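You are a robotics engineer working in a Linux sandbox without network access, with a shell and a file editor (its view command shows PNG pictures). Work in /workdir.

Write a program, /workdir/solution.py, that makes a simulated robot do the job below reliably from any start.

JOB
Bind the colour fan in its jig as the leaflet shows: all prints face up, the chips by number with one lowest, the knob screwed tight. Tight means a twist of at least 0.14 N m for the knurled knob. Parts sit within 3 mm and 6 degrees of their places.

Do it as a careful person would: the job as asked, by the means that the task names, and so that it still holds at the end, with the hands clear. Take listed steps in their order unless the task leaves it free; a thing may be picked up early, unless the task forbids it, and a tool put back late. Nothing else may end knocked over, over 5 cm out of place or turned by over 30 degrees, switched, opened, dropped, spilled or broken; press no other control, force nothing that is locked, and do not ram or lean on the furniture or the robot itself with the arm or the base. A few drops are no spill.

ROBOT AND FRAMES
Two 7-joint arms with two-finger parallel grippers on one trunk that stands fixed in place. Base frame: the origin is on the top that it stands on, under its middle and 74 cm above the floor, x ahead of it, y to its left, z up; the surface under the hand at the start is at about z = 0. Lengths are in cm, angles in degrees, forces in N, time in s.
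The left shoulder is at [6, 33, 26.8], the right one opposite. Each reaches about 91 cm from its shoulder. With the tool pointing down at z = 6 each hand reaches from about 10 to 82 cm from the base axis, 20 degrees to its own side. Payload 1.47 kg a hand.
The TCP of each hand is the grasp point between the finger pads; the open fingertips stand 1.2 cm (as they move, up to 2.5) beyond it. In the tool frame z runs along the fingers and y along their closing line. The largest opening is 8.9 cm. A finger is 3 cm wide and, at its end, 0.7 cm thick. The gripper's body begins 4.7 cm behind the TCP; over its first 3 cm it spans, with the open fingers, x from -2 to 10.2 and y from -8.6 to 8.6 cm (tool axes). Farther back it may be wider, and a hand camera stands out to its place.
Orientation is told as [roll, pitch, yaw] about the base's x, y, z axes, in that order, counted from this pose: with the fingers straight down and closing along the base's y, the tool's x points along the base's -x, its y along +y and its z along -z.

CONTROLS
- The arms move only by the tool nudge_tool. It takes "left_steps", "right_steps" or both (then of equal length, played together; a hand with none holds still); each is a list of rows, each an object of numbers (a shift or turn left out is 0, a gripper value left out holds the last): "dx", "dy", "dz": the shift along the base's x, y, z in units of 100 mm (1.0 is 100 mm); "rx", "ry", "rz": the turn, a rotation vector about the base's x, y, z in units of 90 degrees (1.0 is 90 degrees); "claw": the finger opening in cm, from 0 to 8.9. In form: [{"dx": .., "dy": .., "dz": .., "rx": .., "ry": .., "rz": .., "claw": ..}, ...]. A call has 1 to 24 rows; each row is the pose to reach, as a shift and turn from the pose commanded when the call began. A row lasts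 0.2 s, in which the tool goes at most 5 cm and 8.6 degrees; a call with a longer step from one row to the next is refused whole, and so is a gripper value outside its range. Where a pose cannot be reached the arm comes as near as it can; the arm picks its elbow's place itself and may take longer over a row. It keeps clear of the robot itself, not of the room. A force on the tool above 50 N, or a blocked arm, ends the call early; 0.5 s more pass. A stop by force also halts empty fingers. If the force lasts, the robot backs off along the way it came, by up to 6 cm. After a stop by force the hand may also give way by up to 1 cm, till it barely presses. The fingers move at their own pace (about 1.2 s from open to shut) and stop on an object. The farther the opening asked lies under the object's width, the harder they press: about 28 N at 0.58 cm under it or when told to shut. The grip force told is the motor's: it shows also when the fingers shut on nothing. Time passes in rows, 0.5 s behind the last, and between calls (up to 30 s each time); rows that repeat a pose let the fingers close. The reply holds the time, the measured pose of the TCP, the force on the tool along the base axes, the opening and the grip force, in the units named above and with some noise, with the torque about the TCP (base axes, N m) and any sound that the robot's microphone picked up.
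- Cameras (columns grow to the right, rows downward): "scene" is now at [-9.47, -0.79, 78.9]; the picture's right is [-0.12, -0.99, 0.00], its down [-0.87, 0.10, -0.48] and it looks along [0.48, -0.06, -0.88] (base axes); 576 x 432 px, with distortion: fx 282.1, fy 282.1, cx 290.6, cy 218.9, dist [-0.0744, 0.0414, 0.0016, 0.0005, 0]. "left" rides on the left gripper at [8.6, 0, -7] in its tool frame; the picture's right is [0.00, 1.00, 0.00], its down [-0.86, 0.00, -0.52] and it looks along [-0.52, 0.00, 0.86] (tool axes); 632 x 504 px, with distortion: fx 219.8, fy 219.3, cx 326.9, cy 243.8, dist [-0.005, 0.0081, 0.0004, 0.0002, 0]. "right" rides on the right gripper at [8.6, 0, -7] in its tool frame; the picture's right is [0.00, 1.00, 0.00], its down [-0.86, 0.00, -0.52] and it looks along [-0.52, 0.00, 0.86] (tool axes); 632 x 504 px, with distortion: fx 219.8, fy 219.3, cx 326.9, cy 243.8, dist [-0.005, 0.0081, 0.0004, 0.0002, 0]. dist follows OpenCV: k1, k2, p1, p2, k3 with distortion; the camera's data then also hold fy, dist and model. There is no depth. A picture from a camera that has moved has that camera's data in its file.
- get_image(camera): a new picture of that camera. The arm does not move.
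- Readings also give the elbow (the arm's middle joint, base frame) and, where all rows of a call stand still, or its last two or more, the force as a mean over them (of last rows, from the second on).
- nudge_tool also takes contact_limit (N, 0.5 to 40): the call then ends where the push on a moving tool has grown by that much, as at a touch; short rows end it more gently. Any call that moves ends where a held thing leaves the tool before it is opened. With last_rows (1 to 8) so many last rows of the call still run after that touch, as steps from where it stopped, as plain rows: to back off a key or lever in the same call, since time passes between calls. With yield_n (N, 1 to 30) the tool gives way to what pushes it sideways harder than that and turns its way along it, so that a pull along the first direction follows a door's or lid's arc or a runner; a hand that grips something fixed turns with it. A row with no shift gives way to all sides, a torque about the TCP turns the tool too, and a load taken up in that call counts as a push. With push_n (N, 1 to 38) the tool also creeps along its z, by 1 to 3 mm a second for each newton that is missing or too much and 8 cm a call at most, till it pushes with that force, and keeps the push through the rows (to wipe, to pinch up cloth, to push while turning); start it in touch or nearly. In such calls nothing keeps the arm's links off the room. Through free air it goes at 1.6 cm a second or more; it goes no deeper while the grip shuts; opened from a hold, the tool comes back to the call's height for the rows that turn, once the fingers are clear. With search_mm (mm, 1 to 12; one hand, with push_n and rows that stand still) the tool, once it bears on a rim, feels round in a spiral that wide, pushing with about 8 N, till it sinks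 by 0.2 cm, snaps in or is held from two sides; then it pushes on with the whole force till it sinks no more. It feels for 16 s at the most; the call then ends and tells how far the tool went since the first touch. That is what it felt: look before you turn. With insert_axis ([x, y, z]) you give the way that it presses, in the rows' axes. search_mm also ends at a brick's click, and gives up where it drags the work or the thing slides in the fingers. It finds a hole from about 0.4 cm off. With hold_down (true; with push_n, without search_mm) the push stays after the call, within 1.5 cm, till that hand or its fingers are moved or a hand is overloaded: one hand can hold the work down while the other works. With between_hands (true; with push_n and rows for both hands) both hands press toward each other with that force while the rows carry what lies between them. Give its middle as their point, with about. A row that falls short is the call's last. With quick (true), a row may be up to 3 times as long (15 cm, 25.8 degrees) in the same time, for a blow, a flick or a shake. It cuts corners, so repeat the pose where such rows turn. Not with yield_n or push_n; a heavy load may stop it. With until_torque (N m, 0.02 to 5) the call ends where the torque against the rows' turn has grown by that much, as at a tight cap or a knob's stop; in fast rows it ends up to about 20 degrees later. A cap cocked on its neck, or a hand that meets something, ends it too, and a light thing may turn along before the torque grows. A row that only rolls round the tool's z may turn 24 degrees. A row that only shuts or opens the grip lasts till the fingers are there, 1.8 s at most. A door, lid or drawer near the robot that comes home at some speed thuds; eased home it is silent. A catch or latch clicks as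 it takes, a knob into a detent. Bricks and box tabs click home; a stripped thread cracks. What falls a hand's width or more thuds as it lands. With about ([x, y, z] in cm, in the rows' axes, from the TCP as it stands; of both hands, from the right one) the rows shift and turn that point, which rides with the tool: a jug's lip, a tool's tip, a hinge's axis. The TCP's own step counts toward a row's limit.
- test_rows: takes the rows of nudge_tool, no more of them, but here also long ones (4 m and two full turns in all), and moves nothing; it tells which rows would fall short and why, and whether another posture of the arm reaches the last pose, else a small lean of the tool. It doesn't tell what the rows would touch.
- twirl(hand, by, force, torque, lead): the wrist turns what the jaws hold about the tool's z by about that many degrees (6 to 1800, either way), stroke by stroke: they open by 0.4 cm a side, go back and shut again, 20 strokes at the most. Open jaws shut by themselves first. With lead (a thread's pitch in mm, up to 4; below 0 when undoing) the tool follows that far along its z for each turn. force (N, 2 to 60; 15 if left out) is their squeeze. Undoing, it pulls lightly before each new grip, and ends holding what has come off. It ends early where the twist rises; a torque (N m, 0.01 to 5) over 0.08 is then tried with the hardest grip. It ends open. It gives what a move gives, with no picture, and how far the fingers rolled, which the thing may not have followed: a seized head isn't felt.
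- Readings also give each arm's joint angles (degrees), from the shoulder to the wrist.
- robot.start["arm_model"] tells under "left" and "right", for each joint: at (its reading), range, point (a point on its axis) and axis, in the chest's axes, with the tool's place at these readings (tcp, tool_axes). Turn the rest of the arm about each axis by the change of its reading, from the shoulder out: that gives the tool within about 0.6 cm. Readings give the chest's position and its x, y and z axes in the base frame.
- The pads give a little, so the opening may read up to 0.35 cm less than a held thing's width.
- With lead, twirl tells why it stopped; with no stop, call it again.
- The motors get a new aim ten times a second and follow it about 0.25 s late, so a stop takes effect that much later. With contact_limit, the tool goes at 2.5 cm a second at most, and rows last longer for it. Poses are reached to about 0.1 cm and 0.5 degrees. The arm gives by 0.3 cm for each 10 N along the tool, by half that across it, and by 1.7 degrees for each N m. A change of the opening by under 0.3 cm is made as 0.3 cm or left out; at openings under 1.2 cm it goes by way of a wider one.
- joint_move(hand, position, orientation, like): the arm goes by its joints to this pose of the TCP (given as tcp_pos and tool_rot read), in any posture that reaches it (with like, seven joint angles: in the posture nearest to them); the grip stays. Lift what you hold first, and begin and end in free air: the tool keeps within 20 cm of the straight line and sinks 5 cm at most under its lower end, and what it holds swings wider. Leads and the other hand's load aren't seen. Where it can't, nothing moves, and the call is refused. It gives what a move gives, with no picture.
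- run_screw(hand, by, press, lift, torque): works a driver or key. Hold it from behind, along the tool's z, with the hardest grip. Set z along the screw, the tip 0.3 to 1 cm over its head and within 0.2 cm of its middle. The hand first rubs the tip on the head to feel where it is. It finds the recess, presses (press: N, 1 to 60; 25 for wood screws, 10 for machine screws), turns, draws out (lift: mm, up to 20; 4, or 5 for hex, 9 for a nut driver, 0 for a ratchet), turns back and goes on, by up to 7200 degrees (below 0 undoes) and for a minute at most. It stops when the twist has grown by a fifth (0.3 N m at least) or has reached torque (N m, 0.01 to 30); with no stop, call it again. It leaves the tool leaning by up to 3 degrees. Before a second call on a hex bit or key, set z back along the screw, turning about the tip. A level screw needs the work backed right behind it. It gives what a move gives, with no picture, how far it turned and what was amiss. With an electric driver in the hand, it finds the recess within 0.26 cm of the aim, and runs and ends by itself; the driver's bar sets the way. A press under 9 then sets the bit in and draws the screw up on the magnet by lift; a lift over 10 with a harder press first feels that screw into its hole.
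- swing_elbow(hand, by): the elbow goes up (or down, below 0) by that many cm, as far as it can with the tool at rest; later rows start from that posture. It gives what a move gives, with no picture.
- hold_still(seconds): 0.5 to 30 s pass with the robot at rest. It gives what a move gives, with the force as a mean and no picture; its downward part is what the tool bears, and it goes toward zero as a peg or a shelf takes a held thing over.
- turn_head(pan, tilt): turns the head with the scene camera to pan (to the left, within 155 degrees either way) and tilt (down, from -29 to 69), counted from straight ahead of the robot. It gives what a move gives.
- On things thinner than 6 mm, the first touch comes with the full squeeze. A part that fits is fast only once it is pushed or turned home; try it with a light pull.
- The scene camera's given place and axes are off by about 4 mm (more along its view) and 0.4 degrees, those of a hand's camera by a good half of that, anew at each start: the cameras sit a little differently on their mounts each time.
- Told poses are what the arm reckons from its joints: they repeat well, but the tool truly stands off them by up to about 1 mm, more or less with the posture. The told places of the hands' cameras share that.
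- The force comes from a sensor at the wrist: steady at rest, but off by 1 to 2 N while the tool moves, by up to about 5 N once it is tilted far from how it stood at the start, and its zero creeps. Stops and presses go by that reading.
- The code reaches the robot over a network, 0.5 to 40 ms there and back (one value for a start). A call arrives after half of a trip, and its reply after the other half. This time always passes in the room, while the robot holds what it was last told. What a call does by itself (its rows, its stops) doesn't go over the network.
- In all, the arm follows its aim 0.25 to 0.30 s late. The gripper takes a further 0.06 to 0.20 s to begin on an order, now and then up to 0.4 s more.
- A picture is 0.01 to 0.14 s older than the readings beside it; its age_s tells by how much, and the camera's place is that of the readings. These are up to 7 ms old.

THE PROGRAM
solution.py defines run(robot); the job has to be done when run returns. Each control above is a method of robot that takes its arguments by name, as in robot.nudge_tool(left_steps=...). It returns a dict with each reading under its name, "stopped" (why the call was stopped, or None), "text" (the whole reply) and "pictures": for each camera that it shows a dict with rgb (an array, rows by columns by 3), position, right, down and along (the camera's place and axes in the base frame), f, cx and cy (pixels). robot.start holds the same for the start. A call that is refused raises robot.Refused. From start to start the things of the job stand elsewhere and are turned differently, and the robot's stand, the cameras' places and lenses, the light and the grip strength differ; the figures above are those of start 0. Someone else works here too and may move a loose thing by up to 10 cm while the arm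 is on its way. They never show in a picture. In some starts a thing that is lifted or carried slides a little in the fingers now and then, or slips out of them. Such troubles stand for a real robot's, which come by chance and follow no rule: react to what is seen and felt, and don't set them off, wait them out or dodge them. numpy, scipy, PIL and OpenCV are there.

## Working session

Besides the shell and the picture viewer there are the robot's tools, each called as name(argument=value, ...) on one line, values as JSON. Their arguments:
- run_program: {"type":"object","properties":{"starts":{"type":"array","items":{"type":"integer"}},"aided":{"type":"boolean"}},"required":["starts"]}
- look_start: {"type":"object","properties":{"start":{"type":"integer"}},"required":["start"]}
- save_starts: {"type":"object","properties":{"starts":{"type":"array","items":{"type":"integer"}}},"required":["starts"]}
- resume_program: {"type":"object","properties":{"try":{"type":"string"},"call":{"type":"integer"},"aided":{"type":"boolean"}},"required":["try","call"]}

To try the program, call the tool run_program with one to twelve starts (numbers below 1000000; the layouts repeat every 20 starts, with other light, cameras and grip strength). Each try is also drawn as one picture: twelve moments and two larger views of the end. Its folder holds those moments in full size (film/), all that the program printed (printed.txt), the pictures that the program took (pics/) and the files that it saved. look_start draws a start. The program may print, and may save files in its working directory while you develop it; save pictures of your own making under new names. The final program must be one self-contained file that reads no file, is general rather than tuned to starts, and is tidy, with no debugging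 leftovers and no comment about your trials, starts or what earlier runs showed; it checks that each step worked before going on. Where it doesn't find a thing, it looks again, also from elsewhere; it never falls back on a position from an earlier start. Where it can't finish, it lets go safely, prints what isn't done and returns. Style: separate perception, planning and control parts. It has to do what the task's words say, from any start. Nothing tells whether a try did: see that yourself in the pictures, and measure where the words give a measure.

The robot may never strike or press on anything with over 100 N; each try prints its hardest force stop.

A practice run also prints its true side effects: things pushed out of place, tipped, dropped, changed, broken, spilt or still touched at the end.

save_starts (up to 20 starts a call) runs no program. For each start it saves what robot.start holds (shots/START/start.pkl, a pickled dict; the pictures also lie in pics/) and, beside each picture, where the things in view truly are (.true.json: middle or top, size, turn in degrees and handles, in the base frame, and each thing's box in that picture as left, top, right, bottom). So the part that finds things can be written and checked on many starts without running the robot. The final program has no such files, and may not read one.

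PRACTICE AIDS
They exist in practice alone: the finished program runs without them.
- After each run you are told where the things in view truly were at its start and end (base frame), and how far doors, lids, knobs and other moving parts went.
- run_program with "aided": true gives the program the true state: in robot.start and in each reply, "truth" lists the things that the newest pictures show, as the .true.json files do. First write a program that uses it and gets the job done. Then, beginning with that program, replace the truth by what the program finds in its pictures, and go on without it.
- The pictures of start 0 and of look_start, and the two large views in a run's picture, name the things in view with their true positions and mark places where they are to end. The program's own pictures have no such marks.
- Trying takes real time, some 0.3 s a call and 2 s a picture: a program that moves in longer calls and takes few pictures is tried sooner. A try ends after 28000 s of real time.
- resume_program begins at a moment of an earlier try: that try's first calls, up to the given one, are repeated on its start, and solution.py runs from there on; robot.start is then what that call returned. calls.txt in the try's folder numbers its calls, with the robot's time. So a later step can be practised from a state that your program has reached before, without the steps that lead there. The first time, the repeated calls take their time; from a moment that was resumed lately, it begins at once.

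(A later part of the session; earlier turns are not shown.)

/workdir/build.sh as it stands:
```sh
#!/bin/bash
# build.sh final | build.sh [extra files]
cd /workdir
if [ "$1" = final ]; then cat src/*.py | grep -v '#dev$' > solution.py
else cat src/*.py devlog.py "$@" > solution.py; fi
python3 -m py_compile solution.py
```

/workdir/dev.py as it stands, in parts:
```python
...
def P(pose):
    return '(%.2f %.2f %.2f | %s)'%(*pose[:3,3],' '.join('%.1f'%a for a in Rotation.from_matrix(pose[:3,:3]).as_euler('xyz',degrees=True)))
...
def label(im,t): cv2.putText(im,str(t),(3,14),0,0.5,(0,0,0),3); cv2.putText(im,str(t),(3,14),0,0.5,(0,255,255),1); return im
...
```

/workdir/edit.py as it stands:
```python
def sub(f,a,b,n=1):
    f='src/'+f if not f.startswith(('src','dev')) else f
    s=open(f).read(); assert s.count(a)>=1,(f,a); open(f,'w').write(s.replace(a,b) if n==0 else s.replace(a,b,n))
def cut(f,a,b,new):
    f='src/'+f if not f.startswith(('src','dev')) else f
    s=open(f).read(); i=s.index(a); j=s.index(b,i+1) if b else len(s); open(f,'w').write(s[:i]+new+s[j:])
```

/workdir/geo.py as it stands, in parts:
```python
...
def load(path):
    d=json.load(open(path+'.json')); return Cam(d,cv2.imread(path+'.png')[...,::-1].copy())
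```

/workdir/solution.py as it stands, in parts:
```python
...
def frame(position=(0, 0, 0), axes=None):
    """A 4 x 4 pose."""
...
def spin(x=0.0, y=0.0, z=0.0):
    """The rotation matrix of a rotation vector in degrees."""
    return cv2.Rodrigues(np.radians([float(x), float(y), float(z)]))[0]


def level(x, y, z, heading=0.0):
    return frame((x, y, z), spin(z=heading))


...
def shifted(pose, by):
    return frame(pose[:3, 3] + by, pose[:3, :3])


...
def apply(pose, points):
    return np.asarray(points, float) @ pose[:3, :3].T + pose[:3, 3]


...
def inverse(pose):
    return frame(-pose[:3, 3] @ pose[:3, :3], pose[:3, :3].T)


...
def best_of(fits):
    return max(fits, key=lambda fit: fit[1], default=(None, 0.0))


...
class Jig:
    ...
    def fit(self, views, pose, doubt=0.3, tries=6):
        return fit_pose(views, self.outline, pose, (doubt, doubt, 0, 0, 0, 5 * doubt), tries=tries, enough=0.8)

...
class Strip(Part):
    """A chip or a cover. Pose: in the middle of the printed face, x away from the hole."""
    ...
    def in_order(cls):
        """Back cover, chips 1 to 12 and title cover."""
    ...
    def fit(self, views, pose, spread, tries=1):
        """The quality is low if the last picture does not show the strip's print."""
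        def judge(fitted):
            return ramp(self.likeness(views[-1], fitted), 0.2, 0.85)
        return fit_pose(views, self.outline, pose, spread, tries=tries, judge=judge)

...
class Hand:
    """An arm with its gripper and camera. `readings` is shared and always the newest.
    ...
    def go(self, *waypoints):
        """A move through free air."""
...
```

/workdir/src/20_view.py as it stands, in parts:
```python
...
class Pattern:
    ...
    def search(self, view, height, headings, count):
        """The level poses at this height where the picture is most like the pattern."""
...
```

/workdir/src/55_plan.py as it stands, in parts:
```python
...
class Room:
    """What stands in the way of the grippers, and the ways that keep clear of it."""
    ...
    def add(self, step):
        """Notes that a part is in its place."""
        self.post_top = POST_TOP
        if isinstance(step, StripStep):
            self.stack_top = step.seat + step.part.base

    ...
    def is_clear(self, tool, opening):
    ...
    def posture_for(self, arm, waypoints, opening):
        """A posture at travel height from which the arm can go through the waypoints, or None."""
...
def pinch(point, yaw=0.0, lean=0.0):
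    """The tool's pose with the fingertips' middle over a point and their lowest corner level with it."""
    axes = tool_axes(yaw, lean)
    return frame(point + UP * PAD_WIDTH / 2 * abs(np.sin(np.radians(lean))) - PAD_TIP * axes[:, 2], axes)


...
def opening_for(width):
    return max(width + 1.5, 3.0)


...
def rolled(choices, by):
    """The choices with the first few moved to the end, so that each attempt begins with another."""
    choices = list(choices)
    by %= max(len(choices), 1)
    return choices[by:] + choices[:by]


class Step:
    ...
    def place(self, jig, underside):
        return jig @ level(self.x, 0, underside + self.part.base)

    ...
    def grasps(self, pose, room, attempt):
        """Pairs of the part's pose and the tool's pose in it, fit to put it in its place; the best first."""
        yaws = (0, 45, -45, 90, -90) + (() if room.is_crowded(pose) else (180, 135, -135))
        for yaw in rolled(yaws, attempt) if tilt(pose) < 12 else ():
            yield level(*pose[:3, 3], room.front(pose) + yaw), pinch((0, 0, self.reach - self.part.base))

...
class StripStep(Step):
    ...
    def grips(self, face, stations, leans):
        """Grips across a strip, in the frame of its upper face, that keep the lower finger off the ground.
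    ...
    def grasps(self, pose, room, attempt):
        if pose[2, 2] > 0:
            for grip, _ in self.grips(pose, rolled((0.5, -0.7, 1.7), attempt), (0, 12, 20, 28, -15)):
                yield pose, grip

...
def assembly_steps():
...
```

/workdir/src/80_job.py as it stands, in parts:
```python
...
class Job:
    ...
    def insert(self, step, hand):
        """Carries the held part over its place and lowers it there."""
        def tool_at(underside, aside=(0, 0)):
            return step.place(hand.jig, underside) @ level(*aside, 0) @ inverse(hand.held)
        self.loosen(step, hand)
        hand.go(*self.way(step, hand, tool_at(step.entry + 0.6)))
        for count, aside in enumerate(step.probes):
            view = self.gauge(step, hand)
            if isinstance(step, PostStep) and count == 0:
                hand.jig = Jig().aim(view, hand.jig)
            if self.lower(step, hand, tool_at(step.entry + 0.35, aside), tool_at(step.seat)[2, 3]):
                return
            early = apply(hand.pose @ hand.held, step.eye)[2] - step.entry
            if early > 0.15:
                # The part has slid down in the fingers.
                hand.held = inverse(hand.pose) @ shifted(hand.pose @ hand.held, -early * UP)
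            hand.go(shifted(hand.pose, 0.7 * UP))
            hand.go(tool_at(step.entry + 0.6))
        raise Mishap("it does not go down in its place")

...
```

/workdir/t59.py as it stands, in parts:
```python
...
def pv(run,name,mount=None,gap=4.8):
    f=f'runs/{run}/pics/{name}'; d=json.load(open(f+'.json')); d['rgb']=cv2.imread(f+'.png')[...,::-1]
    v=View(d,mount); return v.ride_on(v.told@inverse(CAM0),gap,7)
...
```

run_program(starts=[64])

```text
start 64: the program ran to its end; ended at 690 s after 358 calls; force stops 0; side effects: none; picture: runs/048_start64/film.png
truly, at the start (base frame, cm): binding post middle [37.4, -31.4, 3.9], turned 83.0 degrees; back cover middle [36.6, 27.5, 2.2], turned -90.0 degrees; red chip middle [29.5, -25.3, 2.1], turned -90.0 degrees; orange chip middle [22.4, 14.2, 2.1], turned -90.0 degrees; yellow chip middle [43.7, -25.3, 2.1], turned -90.0 degrees; green chip middle [36.7, 7.7, 2.1], turned -90.0 degrees; teal chip middle [22.4, 27.4, 2.1], turned -90.0 degrees; blue chip middle [29.5, -38.5, 2.1], turned -90.0 degrees; purple chip middle [36.6, 20.9, 2.1], turned -90.0 degrees; pink chip middle [29.5, -18.7, 2.1], turned -90.0 degrees; brown chip middle [22.5, 7.6, 2.1], turned -90.0 degrees; grey chip middle [43.7, -18.7, 2.1], turned -90.0 degrees; silver chip middle [22.4, 20.8, 2.1], turned -90.0 degrees; white chip middle [36.6, 14.3, 2.1], turned -90.0 degrees; title cover middle [29.5, -31.9, 2.2], turned -90.0 degrees; nylon washer middle [40.7, -32.1, 2.1], turned -90.0 degrees
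truly, at the end (base frame, cm): binding post middle [26.7, -6.0, 4.2], turned 86.0 degrees; back cover middle [30.7, -6.0, 2.1], turned -90.0 degrees; red chip middle [30.7, -6.0, 2.4], turned -90.0 degrees; orange chip middle [30.7, -5.9, 2.6], turned -90.0 degrees; yellow chip middle [30.7, -6.0, 2.9], turned -90.0 degrees; green chip middle [30.7, -6.0, 3.1], turned -90.0 degrees; teal chip middle [30.7, -6.0, 3.4], turned -90.0 degrees; blue chip middle [30.7, -6.0, 3.6], turned -90.0 degrees; purple chip middle [30.7, -6.0, 3.8], turned -90.0 degrees; pink chip middle [30.7, -6.0, 4.1], turned -90.0 degrees; brown chip middle [30.7, -6.0, 4.3], turned -90.0 degrees; grey chip middle [30.7, -6.0, 4.6], turned -90.0 degrees; silver chip middle [30.7, -6.0, 4.8], turned -90.0 degrees; white chip middle [30.7, -6.0, 5.1], turned -90.0 degrees; title cover middle [30.7, -6.0, 5.3], turned -90.0 degrees; nylon washer middle [26.7, -6.0, 5.7], turned -90.0 degrees
The fan is bound and the knob is tight.
```

```bash
cd /workdir && cp solution.py solution_final_048.py && cp -r src src_bak39 && ls runs/047_start74/pics | grep "png" | sed -n 42,54p | tr '\n' ' ' && OMP_NUM_THREADS=1 timeout 200 python3 - <<'E'
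from t59 import *
chip=Strip.in_order()[6]; ims=[]
for run,names in (('044_start54',('208','213','264','269')),('047_start74',('208','213','235','240'))):
    for n in names:
        fs=sorted(glob.glob(f'runs/{run}/pics/*_right.json')); n=min((os.path.basename(f)[:3] for f in fs),key=lambda m:abs(int(m)-int(n)))
        v=pv(run,n+'_right',gap=3.6); T=v.tool
        best=best_of(chip.fit([v],frame(apply(T,(0,0,2.0))+(-a,0,0.3),spin(y=p)),(0.6,0.05,0.3,1,6,0.5),10) for p in (-40,-25,-10,0,10,25) for a in (0.5,-0.7))
        print(run,n,'tool',P(T),'chip',P(best[0]),'%.2f'%best[1])
        ims.append(label(cv2.resize(v.rgb[120:420,170:480,::-1].copy(),(390,380)),run[-2:]+' '+n))
cv2.imwrite('/tmp/a.png',np.vstack([np.hstack(ims[:4]),np.hstack(ims[4:])]))
E
sed -n '/========= chip 6/,/========= chip 7/p' runs/043_start34/log.txt | cut -c1-150 | head -16
grep -h "^fetch" runs/034*/log.txt runs/043*/log.txt | grep -o "take (.*) leave" | awk '{print $7}' | sort | uniq -c | sort -rn | head -8
```

```text
208_right.png 213_right.png 220_right.png 222_right.png 224_right.png 227_right.png 229_right.png 231_right.png 235_right.png 241_right.png 247_right.png 253_left.png 258_left.png 044_start54 208 tool (20.47 -29.80 8.86 | -180.0 28.1 3.3) chip (21.32 -29.84 7.39 | 0.4 11.5 0.2) 0.04
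044_start54 213 tool (27.30 3.94 9.82 | -179.9 28.0 -0.1) chip (26.82 3.96 7.75 | 0.6 -12.6 -0.1) 0.82
044_start54 264 tool (19.21 -29.03 8.77 | 179.8 28.0 -2.4) chip (20.21 -28.94 7.07 | -0.0 8.0 0.5) 0.10
044_start54 269 tool (26.07 3.98 9.92 | 180.0 28.1 0.2) chip (25.18 4.04 7.99 | -0.8 7.4 1.2) 0.60
047_start74 208 tool (20.68 -29.81 8.82 | -180.0 27.9 3.2) chip (21.09 -29.87 7.17 | 0.2 -3.4 0.0) 0.03
047_start74 213 tool (27.41 3.97 9.82 | 179.9 28.1 0.3) chip (27.14 3.95 8.18 | 0.0 -13.0 0.1) 0.48
047_start74 235 tool (19.55 -29.69 8.75 | -179.9 27.7 3.5) chip (19.71 -29.74 6.81 | 0.5 -2.0 -0.0) 0.03
047_start74 241 tool (26.22 3.95 9.83 | 179.9 27.6 0.0) chip (26.49 3.89 8.10 | -0.5 -1.6 0.4) 0.61
========= chip 6
locate chip 6 76 (19.01 -29.85 2.24 | 0.0 0.0 3.3) 0.98
  #566 r nudge  t 974.4 26.57 4.04 14.0 | 0.0 0.6 -178.9 F -0.4 0.3 -0.8 Tz -0.01 gap 5.11 0.1 q 58 -2 3 135 -1 47 60   
  #567 r joint  t 976.2 20.34 -29.83 13.99 | -0.1 -19.8 -176.7 F 0.8 -1.0 -0.7 Tz -0.03 gap 5.11 0.1 q 33 -50 -24 167 -12 80 21   
  #568 r nudge  t 977.4 20.31 -29.72 8.69 | 0.0 -20.2 -176.8 F 0.8 -0.6 -0.9 Tz -0.01 gap 5.11 0.0 q 32 -41 -27 172 -15 67 20   
fetch right (19.01 -29.85 2.24 | 0.0 0.0 3.3) take (20.36 -29.77 4.18 | 180.0 20.0 3.3) leave (27.38 3.98 6.28 | 180.0 20.0 1.7)
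  #569 look right v164 
confirm chip 6 (19.01 -29.85 2.24 | 0.0 0.0 3.3) -> (18.92 -29.81 2.24 | 0.0 0.0 3.2) 1.0
  #570 r nudge  t 978.4 20.32 -29.74 5.8 | 0.0 -20.2 -176.8 F 0.8 -0.8 -0.8 Tz -0.01 gap 5.11 0.1 q 33 -34 -29 174 -16 58 18   
  #571 r nudge {'contact_limit': 3} t 980.9 20.3 -29.74 4.16 | 0.1 -19.7 -176.8 F 0.9 -0.8 -0.4 Tz -0.03 gap 5.11 0.1 q 33 -30 -30 175 -16 52 18   
  #572 r nudge  t 982.5 20.29 -29.74 4.15 | 0.1 -19.7 -176.8 F 0.8 -0.8 -0.2 Tz -0.02 gap 3.6 18.3 q 33 -30 -30 175 -16 52 18   
  #573 r nudge  t 985.8 27.43 4.0 9.78 | 0.3 -19.9 -178.2 F 0.8 -0.9 -0.9 Tz -0.02 gap 3.6 18.4 q 63 12 -10 124 20 59 38   
  #574 look right v165 
gauge (0.07 -0.01 -0.12 | 0.4 -12.3 0.2) 0.91
  #575 r nudge  t 987.1 27.74 4.02 9.28 | 0.1 -31.8 -178.3 F 1.3 -1.2 -0.8 Tz -0.05 gap 3.6 18.1 q 57 20 -10 116 27 71 31   
  #576 r nudge {'contact_limit': 3} t 991.0 27.69 4.02 7.55 | 0.6 -31.8 -178.6 F 1.7 -1.0 -0.7 Tz -0.05 gap 3.6 18.7 q 57 22 -9 116 27 69 30   
    373 0.0
     70 12.0
      9 -15.0
      8 20.0
      7 -55.0
      2 23.0
      2 22.0
      2 -1.6
```

View /tmp/a.png

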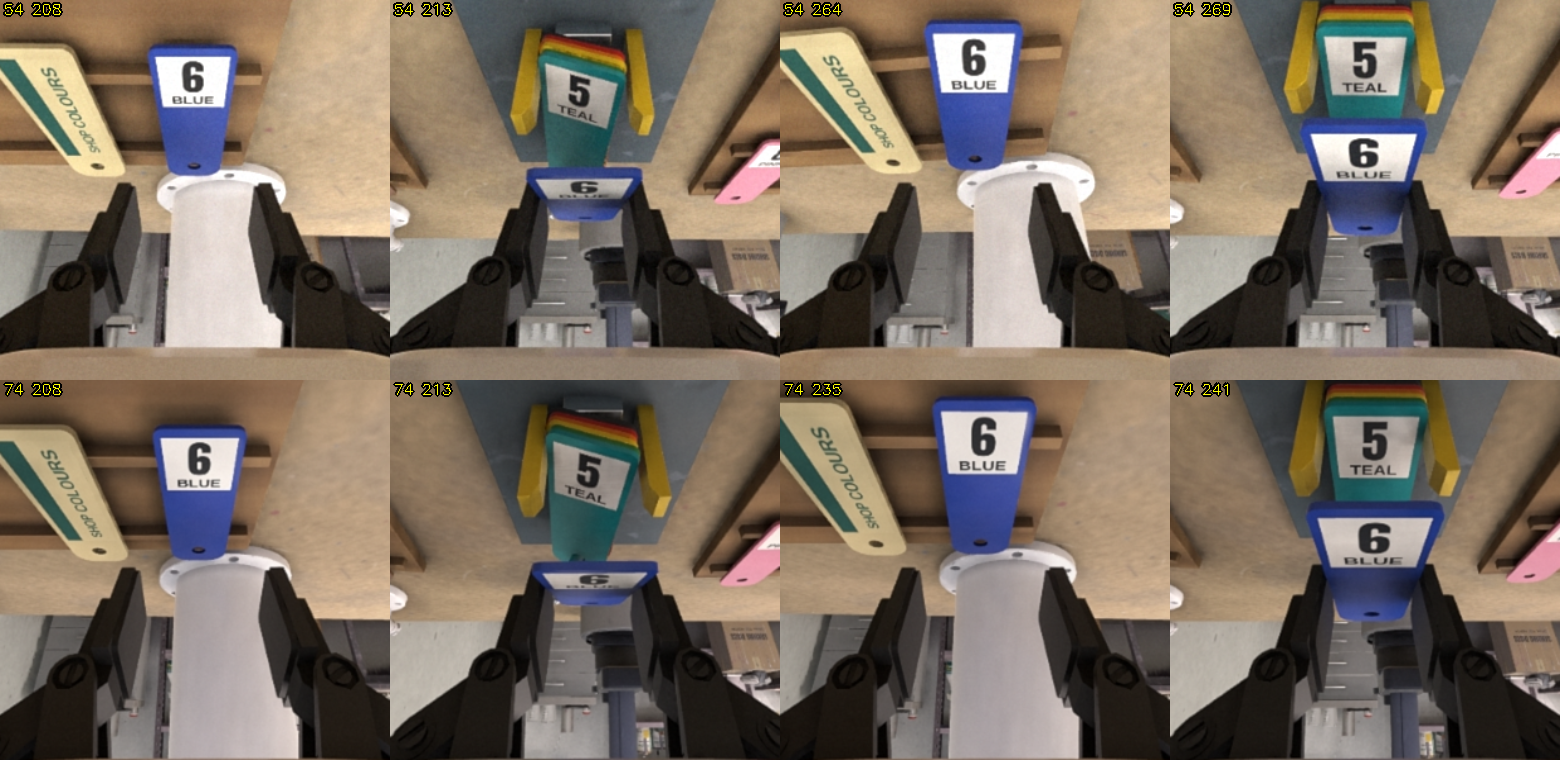

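```bash
cd /workdir && grep -n "^def pinch" -A 12 src/*.py | cut -d- -f3- ; grep -n "^def aloft" -A 4 src/*.py; grep -n "^class Step" -A 36 src/55_plan.py; python3 - <<'E'
import glob,re,collections,numpy as np
D=collections.defaultdict(list)
for f in sorted(glob.glob('runs/0[234]*/log.txt')):
    name=None; lean=None
    for l in open(f):
        if l.startswith('========='): name=l; first=True; lean=None
        elif l.startswith('fetch') and name and ('chip' in name or 'cover' in name):
            m=re.search(r'take \(\S+ \S+ \S+ \| \S+ (\S+) ',l); lean=round(float(m.group(1))) if first and m else None; first=False
        elif l.startswith('MISHAP'): lean=None
        elif l.startswith('gauge') and lean is not None:
            D[lean].append(float(re.findall(r'-?\d+\.\d+',l)[4])); lean=None
for k,v in sorted(D.items()): print(k,len(v),np.round(np.percentile(v,[0,5,50,95,100]),1), v if len(v)<12 else '')
E
```

```text
src/55_plan.py:131:def pinch(point, yaw=0.0, lean=0.0):
    """The tool's pose with the fingertips' middle over a point and their lowest corner level with it."""
    axes = tool_axes(yaw, lean)
    return frame(point + UP * PAD_WIDTH / 2 * abs(np.sin(np.radians(lean))) - PAD_TIP * axes[:, 2], axes)


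def fingertip_height(tool):
    return lowest(tool, box((-PAD_WIDTH / 2, PAD_WIDTH / 2), (0,), (PAD_TIP,)))


def opening_for(width):
    return max(width + 1.5, 3.0)

src/55_plan.py:127:def aloft(pose, height=TRAVEL_HEIGHT):
src/55_plan.py-128-    return raised(pose, max(pose[2, 3], height))
src/55_plan.py-129-
src/55_plan.py-130-
src/55_plan.py-131-def pinch(point, yaw=0.0, lean=0.0):
162:class Step:
163-    """How one part is taken and where it goes.
164-
165-    `seat` is the height of the part's underside in the jig, `entry` that of the first thing it has to pass
166-    on its way down, and `caught` that from which it can only go home. `eye` is the point of its underside
167-    that goes over the pocket. `probes` are the shifts with which it is offered, one after the other.
168-    `drops_home` tells whether it is well placed even if it has fallen there.
169-    """
170-
171-    x, entry, caught, drops_home = POCKET_X, POST_TOP, POCKET_FLOOR + POST_SHOULDER - 0.25, True
172-    probes = 0.2 * np.array([(0, 0), (0, 0), (1, 0), (-1, 0), (0, 1), (0, -1)])
173-
174-    def __init__(self, part, width, seat):
175-        self.part, self.width, self.seat = part, width, seat
176-        self.opening = opening_for(width)
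177-        self.eye = POCKET_X - self.x, 0, -part.base
178-
179-    def place(self, jig, underside):
180-        return jig @ level(self.x, 0, underside + self.part.base)
181-
182-    def is_home(self, jig, pose):
183-        miss = inverse(self.place(jig, self.seat)) @ pose
184-        return np.linalg.norm(miss[:2, 3]) < 0.35 and abs(miss[2, 3]) < 0.3 and tilt(miss) < 5
185-
186-    def is_on_post(self, jig, pose):
187-        x, y, z = apply(inverse(jig) @ pose, self.eye)
188-        return np.hypot(x - POCKET_X, y) < 0.45 and z < POST_TOP - 0.2
189-
190-    def hangs(self, jig, pose):
191-        """Whether the part has stuck on its way down the post."""
192-        return self.drops_home and self.is_on_post(jig, pose) and tilt(pose) < 45
193-
194-    def width_in(self, tool, pose):
195-        """How wide the part is between the fingers."""
196-        return np.ptp(self.part.hull[:, 2]) if abs(tool[:3, 1] @ pose[:3, 2]) > 0.7 else self.width
197-
198-    def grasps(self, pose, room, attempt):
-15 11 [-1.3 -0.4  0.7  1.   1.2] [0.6, 0.7, 0.8, 0.6, -1.3, 0.9, 0.6, 0.6, 0.7, 0.8, 1.2]
0 379 [-0.7  0.2  0.5  0.9  2.9] 
12 121 [-2.1  0.1  0.4  0.6  2.7] 
20 22 [-12.3  -6.7   0.2   0.5   0.5] 
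```

```bash
cd /workdir && python3 - <<'E'
from edit import sub
sub('55_plan.py','''    def grasps(self, pose, room, attempt):
        if pose[2, 2] > 0:
            for grip, _ in self.grips(pose, rolled((0.5, -0.7, 1.7), attempt), (0, 12, 20, 28, -15)):
                yield pose, grip
''','''    def grasps(self, pose, room, attempt):
        """A hand that leans far grips with the corners of its pads, so it sets those on the station."""
        if pose[2, 2] > 0:
            for grip, lean in self.grips(pose, rolled((0.5, -0.7, 1.7), attempt), (0, 12, 20, 28, -15)):
                yield pose, shifted(grip, (1.2 * np.sign(grip[0, 2]), 0, 0)) if lean > 24 else grip

    def headroom(self, held):
        """In a hand that leans far, a strip may sag on its way."""
        return super().headroom(held) + (1.4 if abs(held[2, 2]) < np.cos(np.radians(17)) else 0.0)
''')
sub('55_plan.py','''    def width_in(self, tool, pose):
''','''    def headroom(self, held):
        """How far over the entry the part arrives, before its place in the fingers is measured."""
        return 0.6

    def width_in(self, tool, pose):
''')
sub('80_job.py','''        hand.go(*self.way(step, hand, tool_at(step.entry + 0.6)))
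''','''        hand.go(*self.way(step, hand, tool_at(step.entry + step.headroom(hand.held))))
''')
E
./build.sh final && diff solution_final_048.py solution.py; awk 'length>120' solution.py | wc -l; grep -n "^def shifted" -A 3 solution.py; grep -n "^class Hand" -A 16 solution.py | tail -12
OMP_NUM_THREADS=1 timeout 200 python3 - <<'E'
from dev import *
d=pickle.load(open('shots/14/start.pkl','rb')); H=Hand(None,'right',d)
steps=assembly_steps(); room=Room(level(25.95,4.0,0)); [room.add(s) for s in steps[:7]]; step=steps[7]
for pose in (level(18.9,-29.76,2.24,2.7),level(19.01,-29.85,2.24,3.3),level(18.97,-29.7,2.24,3.0)):
  for attempt in (0,1,2):
    for variant,grip in step.grasps(pose,room,attempt):
        take,leave=variant@grip,step.place(room.jig,step.seat+0.6)@grip; op=opening_for(3.6)
        if not all(room.is_clear(t,op) for t in (take,leave)): continue
        way=room.way(H.arm,take,leave,apply(inverse(take)@pose,step.part.hull),step.opening)
        if room.posture_for(H.arm,[take,*way],op) is not None:
            print(step.part.name,attempt,'take',P(take),'headroom',step.headroom(inverse(grip))); break
print([s.headroom(inverse(pinch((0,0,0),0,l))) for s in (steps[0],steps[3],steps[-1]) for l in (0,12,-15,20)])
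E
```

```text
1365a1366,1369
>     def headroom(self, held):
>         """How far over the entry the part arrives, before its place in the fingers is measured."""
>         return 0.6
> 
1436a1441
>         """A hand that leans far grips with the corners of its pads, so it sets those on the station."""
1438,1439c1443,1448
<             for grip, _ in self.grips(pose, rolled((0.5, -0.7, 1.7), attempt), (0, 12, 20, 28, -15)):
<                 yield pose, grip
---
>             for grip, lean in self.grips(pose, rolled((0.5, -0.7, 1.7), attempt), (0, 12, 20, 28, -15)):
>                 yield pose, shifted(grip, (1.2 * np.sign(grip[0, 2]), 0, 0)) if lean > 24 else grip
> 
>     def headroom(self, held):
>         """In a hand that leans far, a strip may sag on its way."""
>         return super().headroom(held) + (1.4 if abs(held[2, 2]) < np.cos(np.radians(17)) else 0.0)
2044c2053
<         hand.go(*self.way(step, hand, tool_at(step.entry + 0.6)))
---
>         hand.go(*self.way(step, hand, tool_at(step.entry + step.headroom(hand.held))))
0
121:def shifted(pose, by):
122-    return frame(pose[:3, 3] + by, pose[:3, :3])
123-
124-
1575-    """
1576-
1577-    def __init__(self, robot, side, readings):
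1578-        self.robot, self.side, self.readings = robot, side, readings
1579-        chest = frame(readings["chest position"], np.array(readings["chest axes"]).T)
1580-        self.arm = Arm(readings["arm_model"][side], chest)
1581-        self.camera = inverse(self.pose) @ View(readings["pictures"][side]).told
1582-        self.mount = np.eye(4)
1583-        self.seeks_brass = False
1584-        self.jig = self.held = self.held_width = self.taken_at = None
1585-
1586-    def read(self, name):
chip 6 0 take (19.37 -29.74 4.23 | 180.0 28.0 2.7) headroom 2.0
chip 6 1 take (18.17 -29.79 4.23 | 180.0 28.0 2.7) headroom 2.0
chip 6 2 take (20.57 -29.68 4.23 | 180.0 28.0 2.7) headroom 2.0
chip 6 0 take (19.48 -29.82 4.23 | 180.0 28.0 3.3) headroom 2.0
chip 6 1 take (18.28 -29.89 4.23 | 180.0 28.0 3.3) headroom 2.0
chip 6 2 take (20.68 -29.75 4.23 | 180.0 28.0 3.3) headroom 2.0
chip 6 0 take (19.44 -29.68 4.23 | 180.0 28.0 3.0) headroom 2.0
chip 6 1 take (18.24 -29.74 4.23 | 180.0 28.0 3.0) headroom 2.0
chip 6 2 take (20.64 -29.61 4.23 | 180.0 28.0 3.0) headroom 2.0
[0.6, 0.6, 0.6, 0.6, 0.6, 0.6, 0.6, 2.0, 0.6, 0.6, 0.6, 0.6]
```

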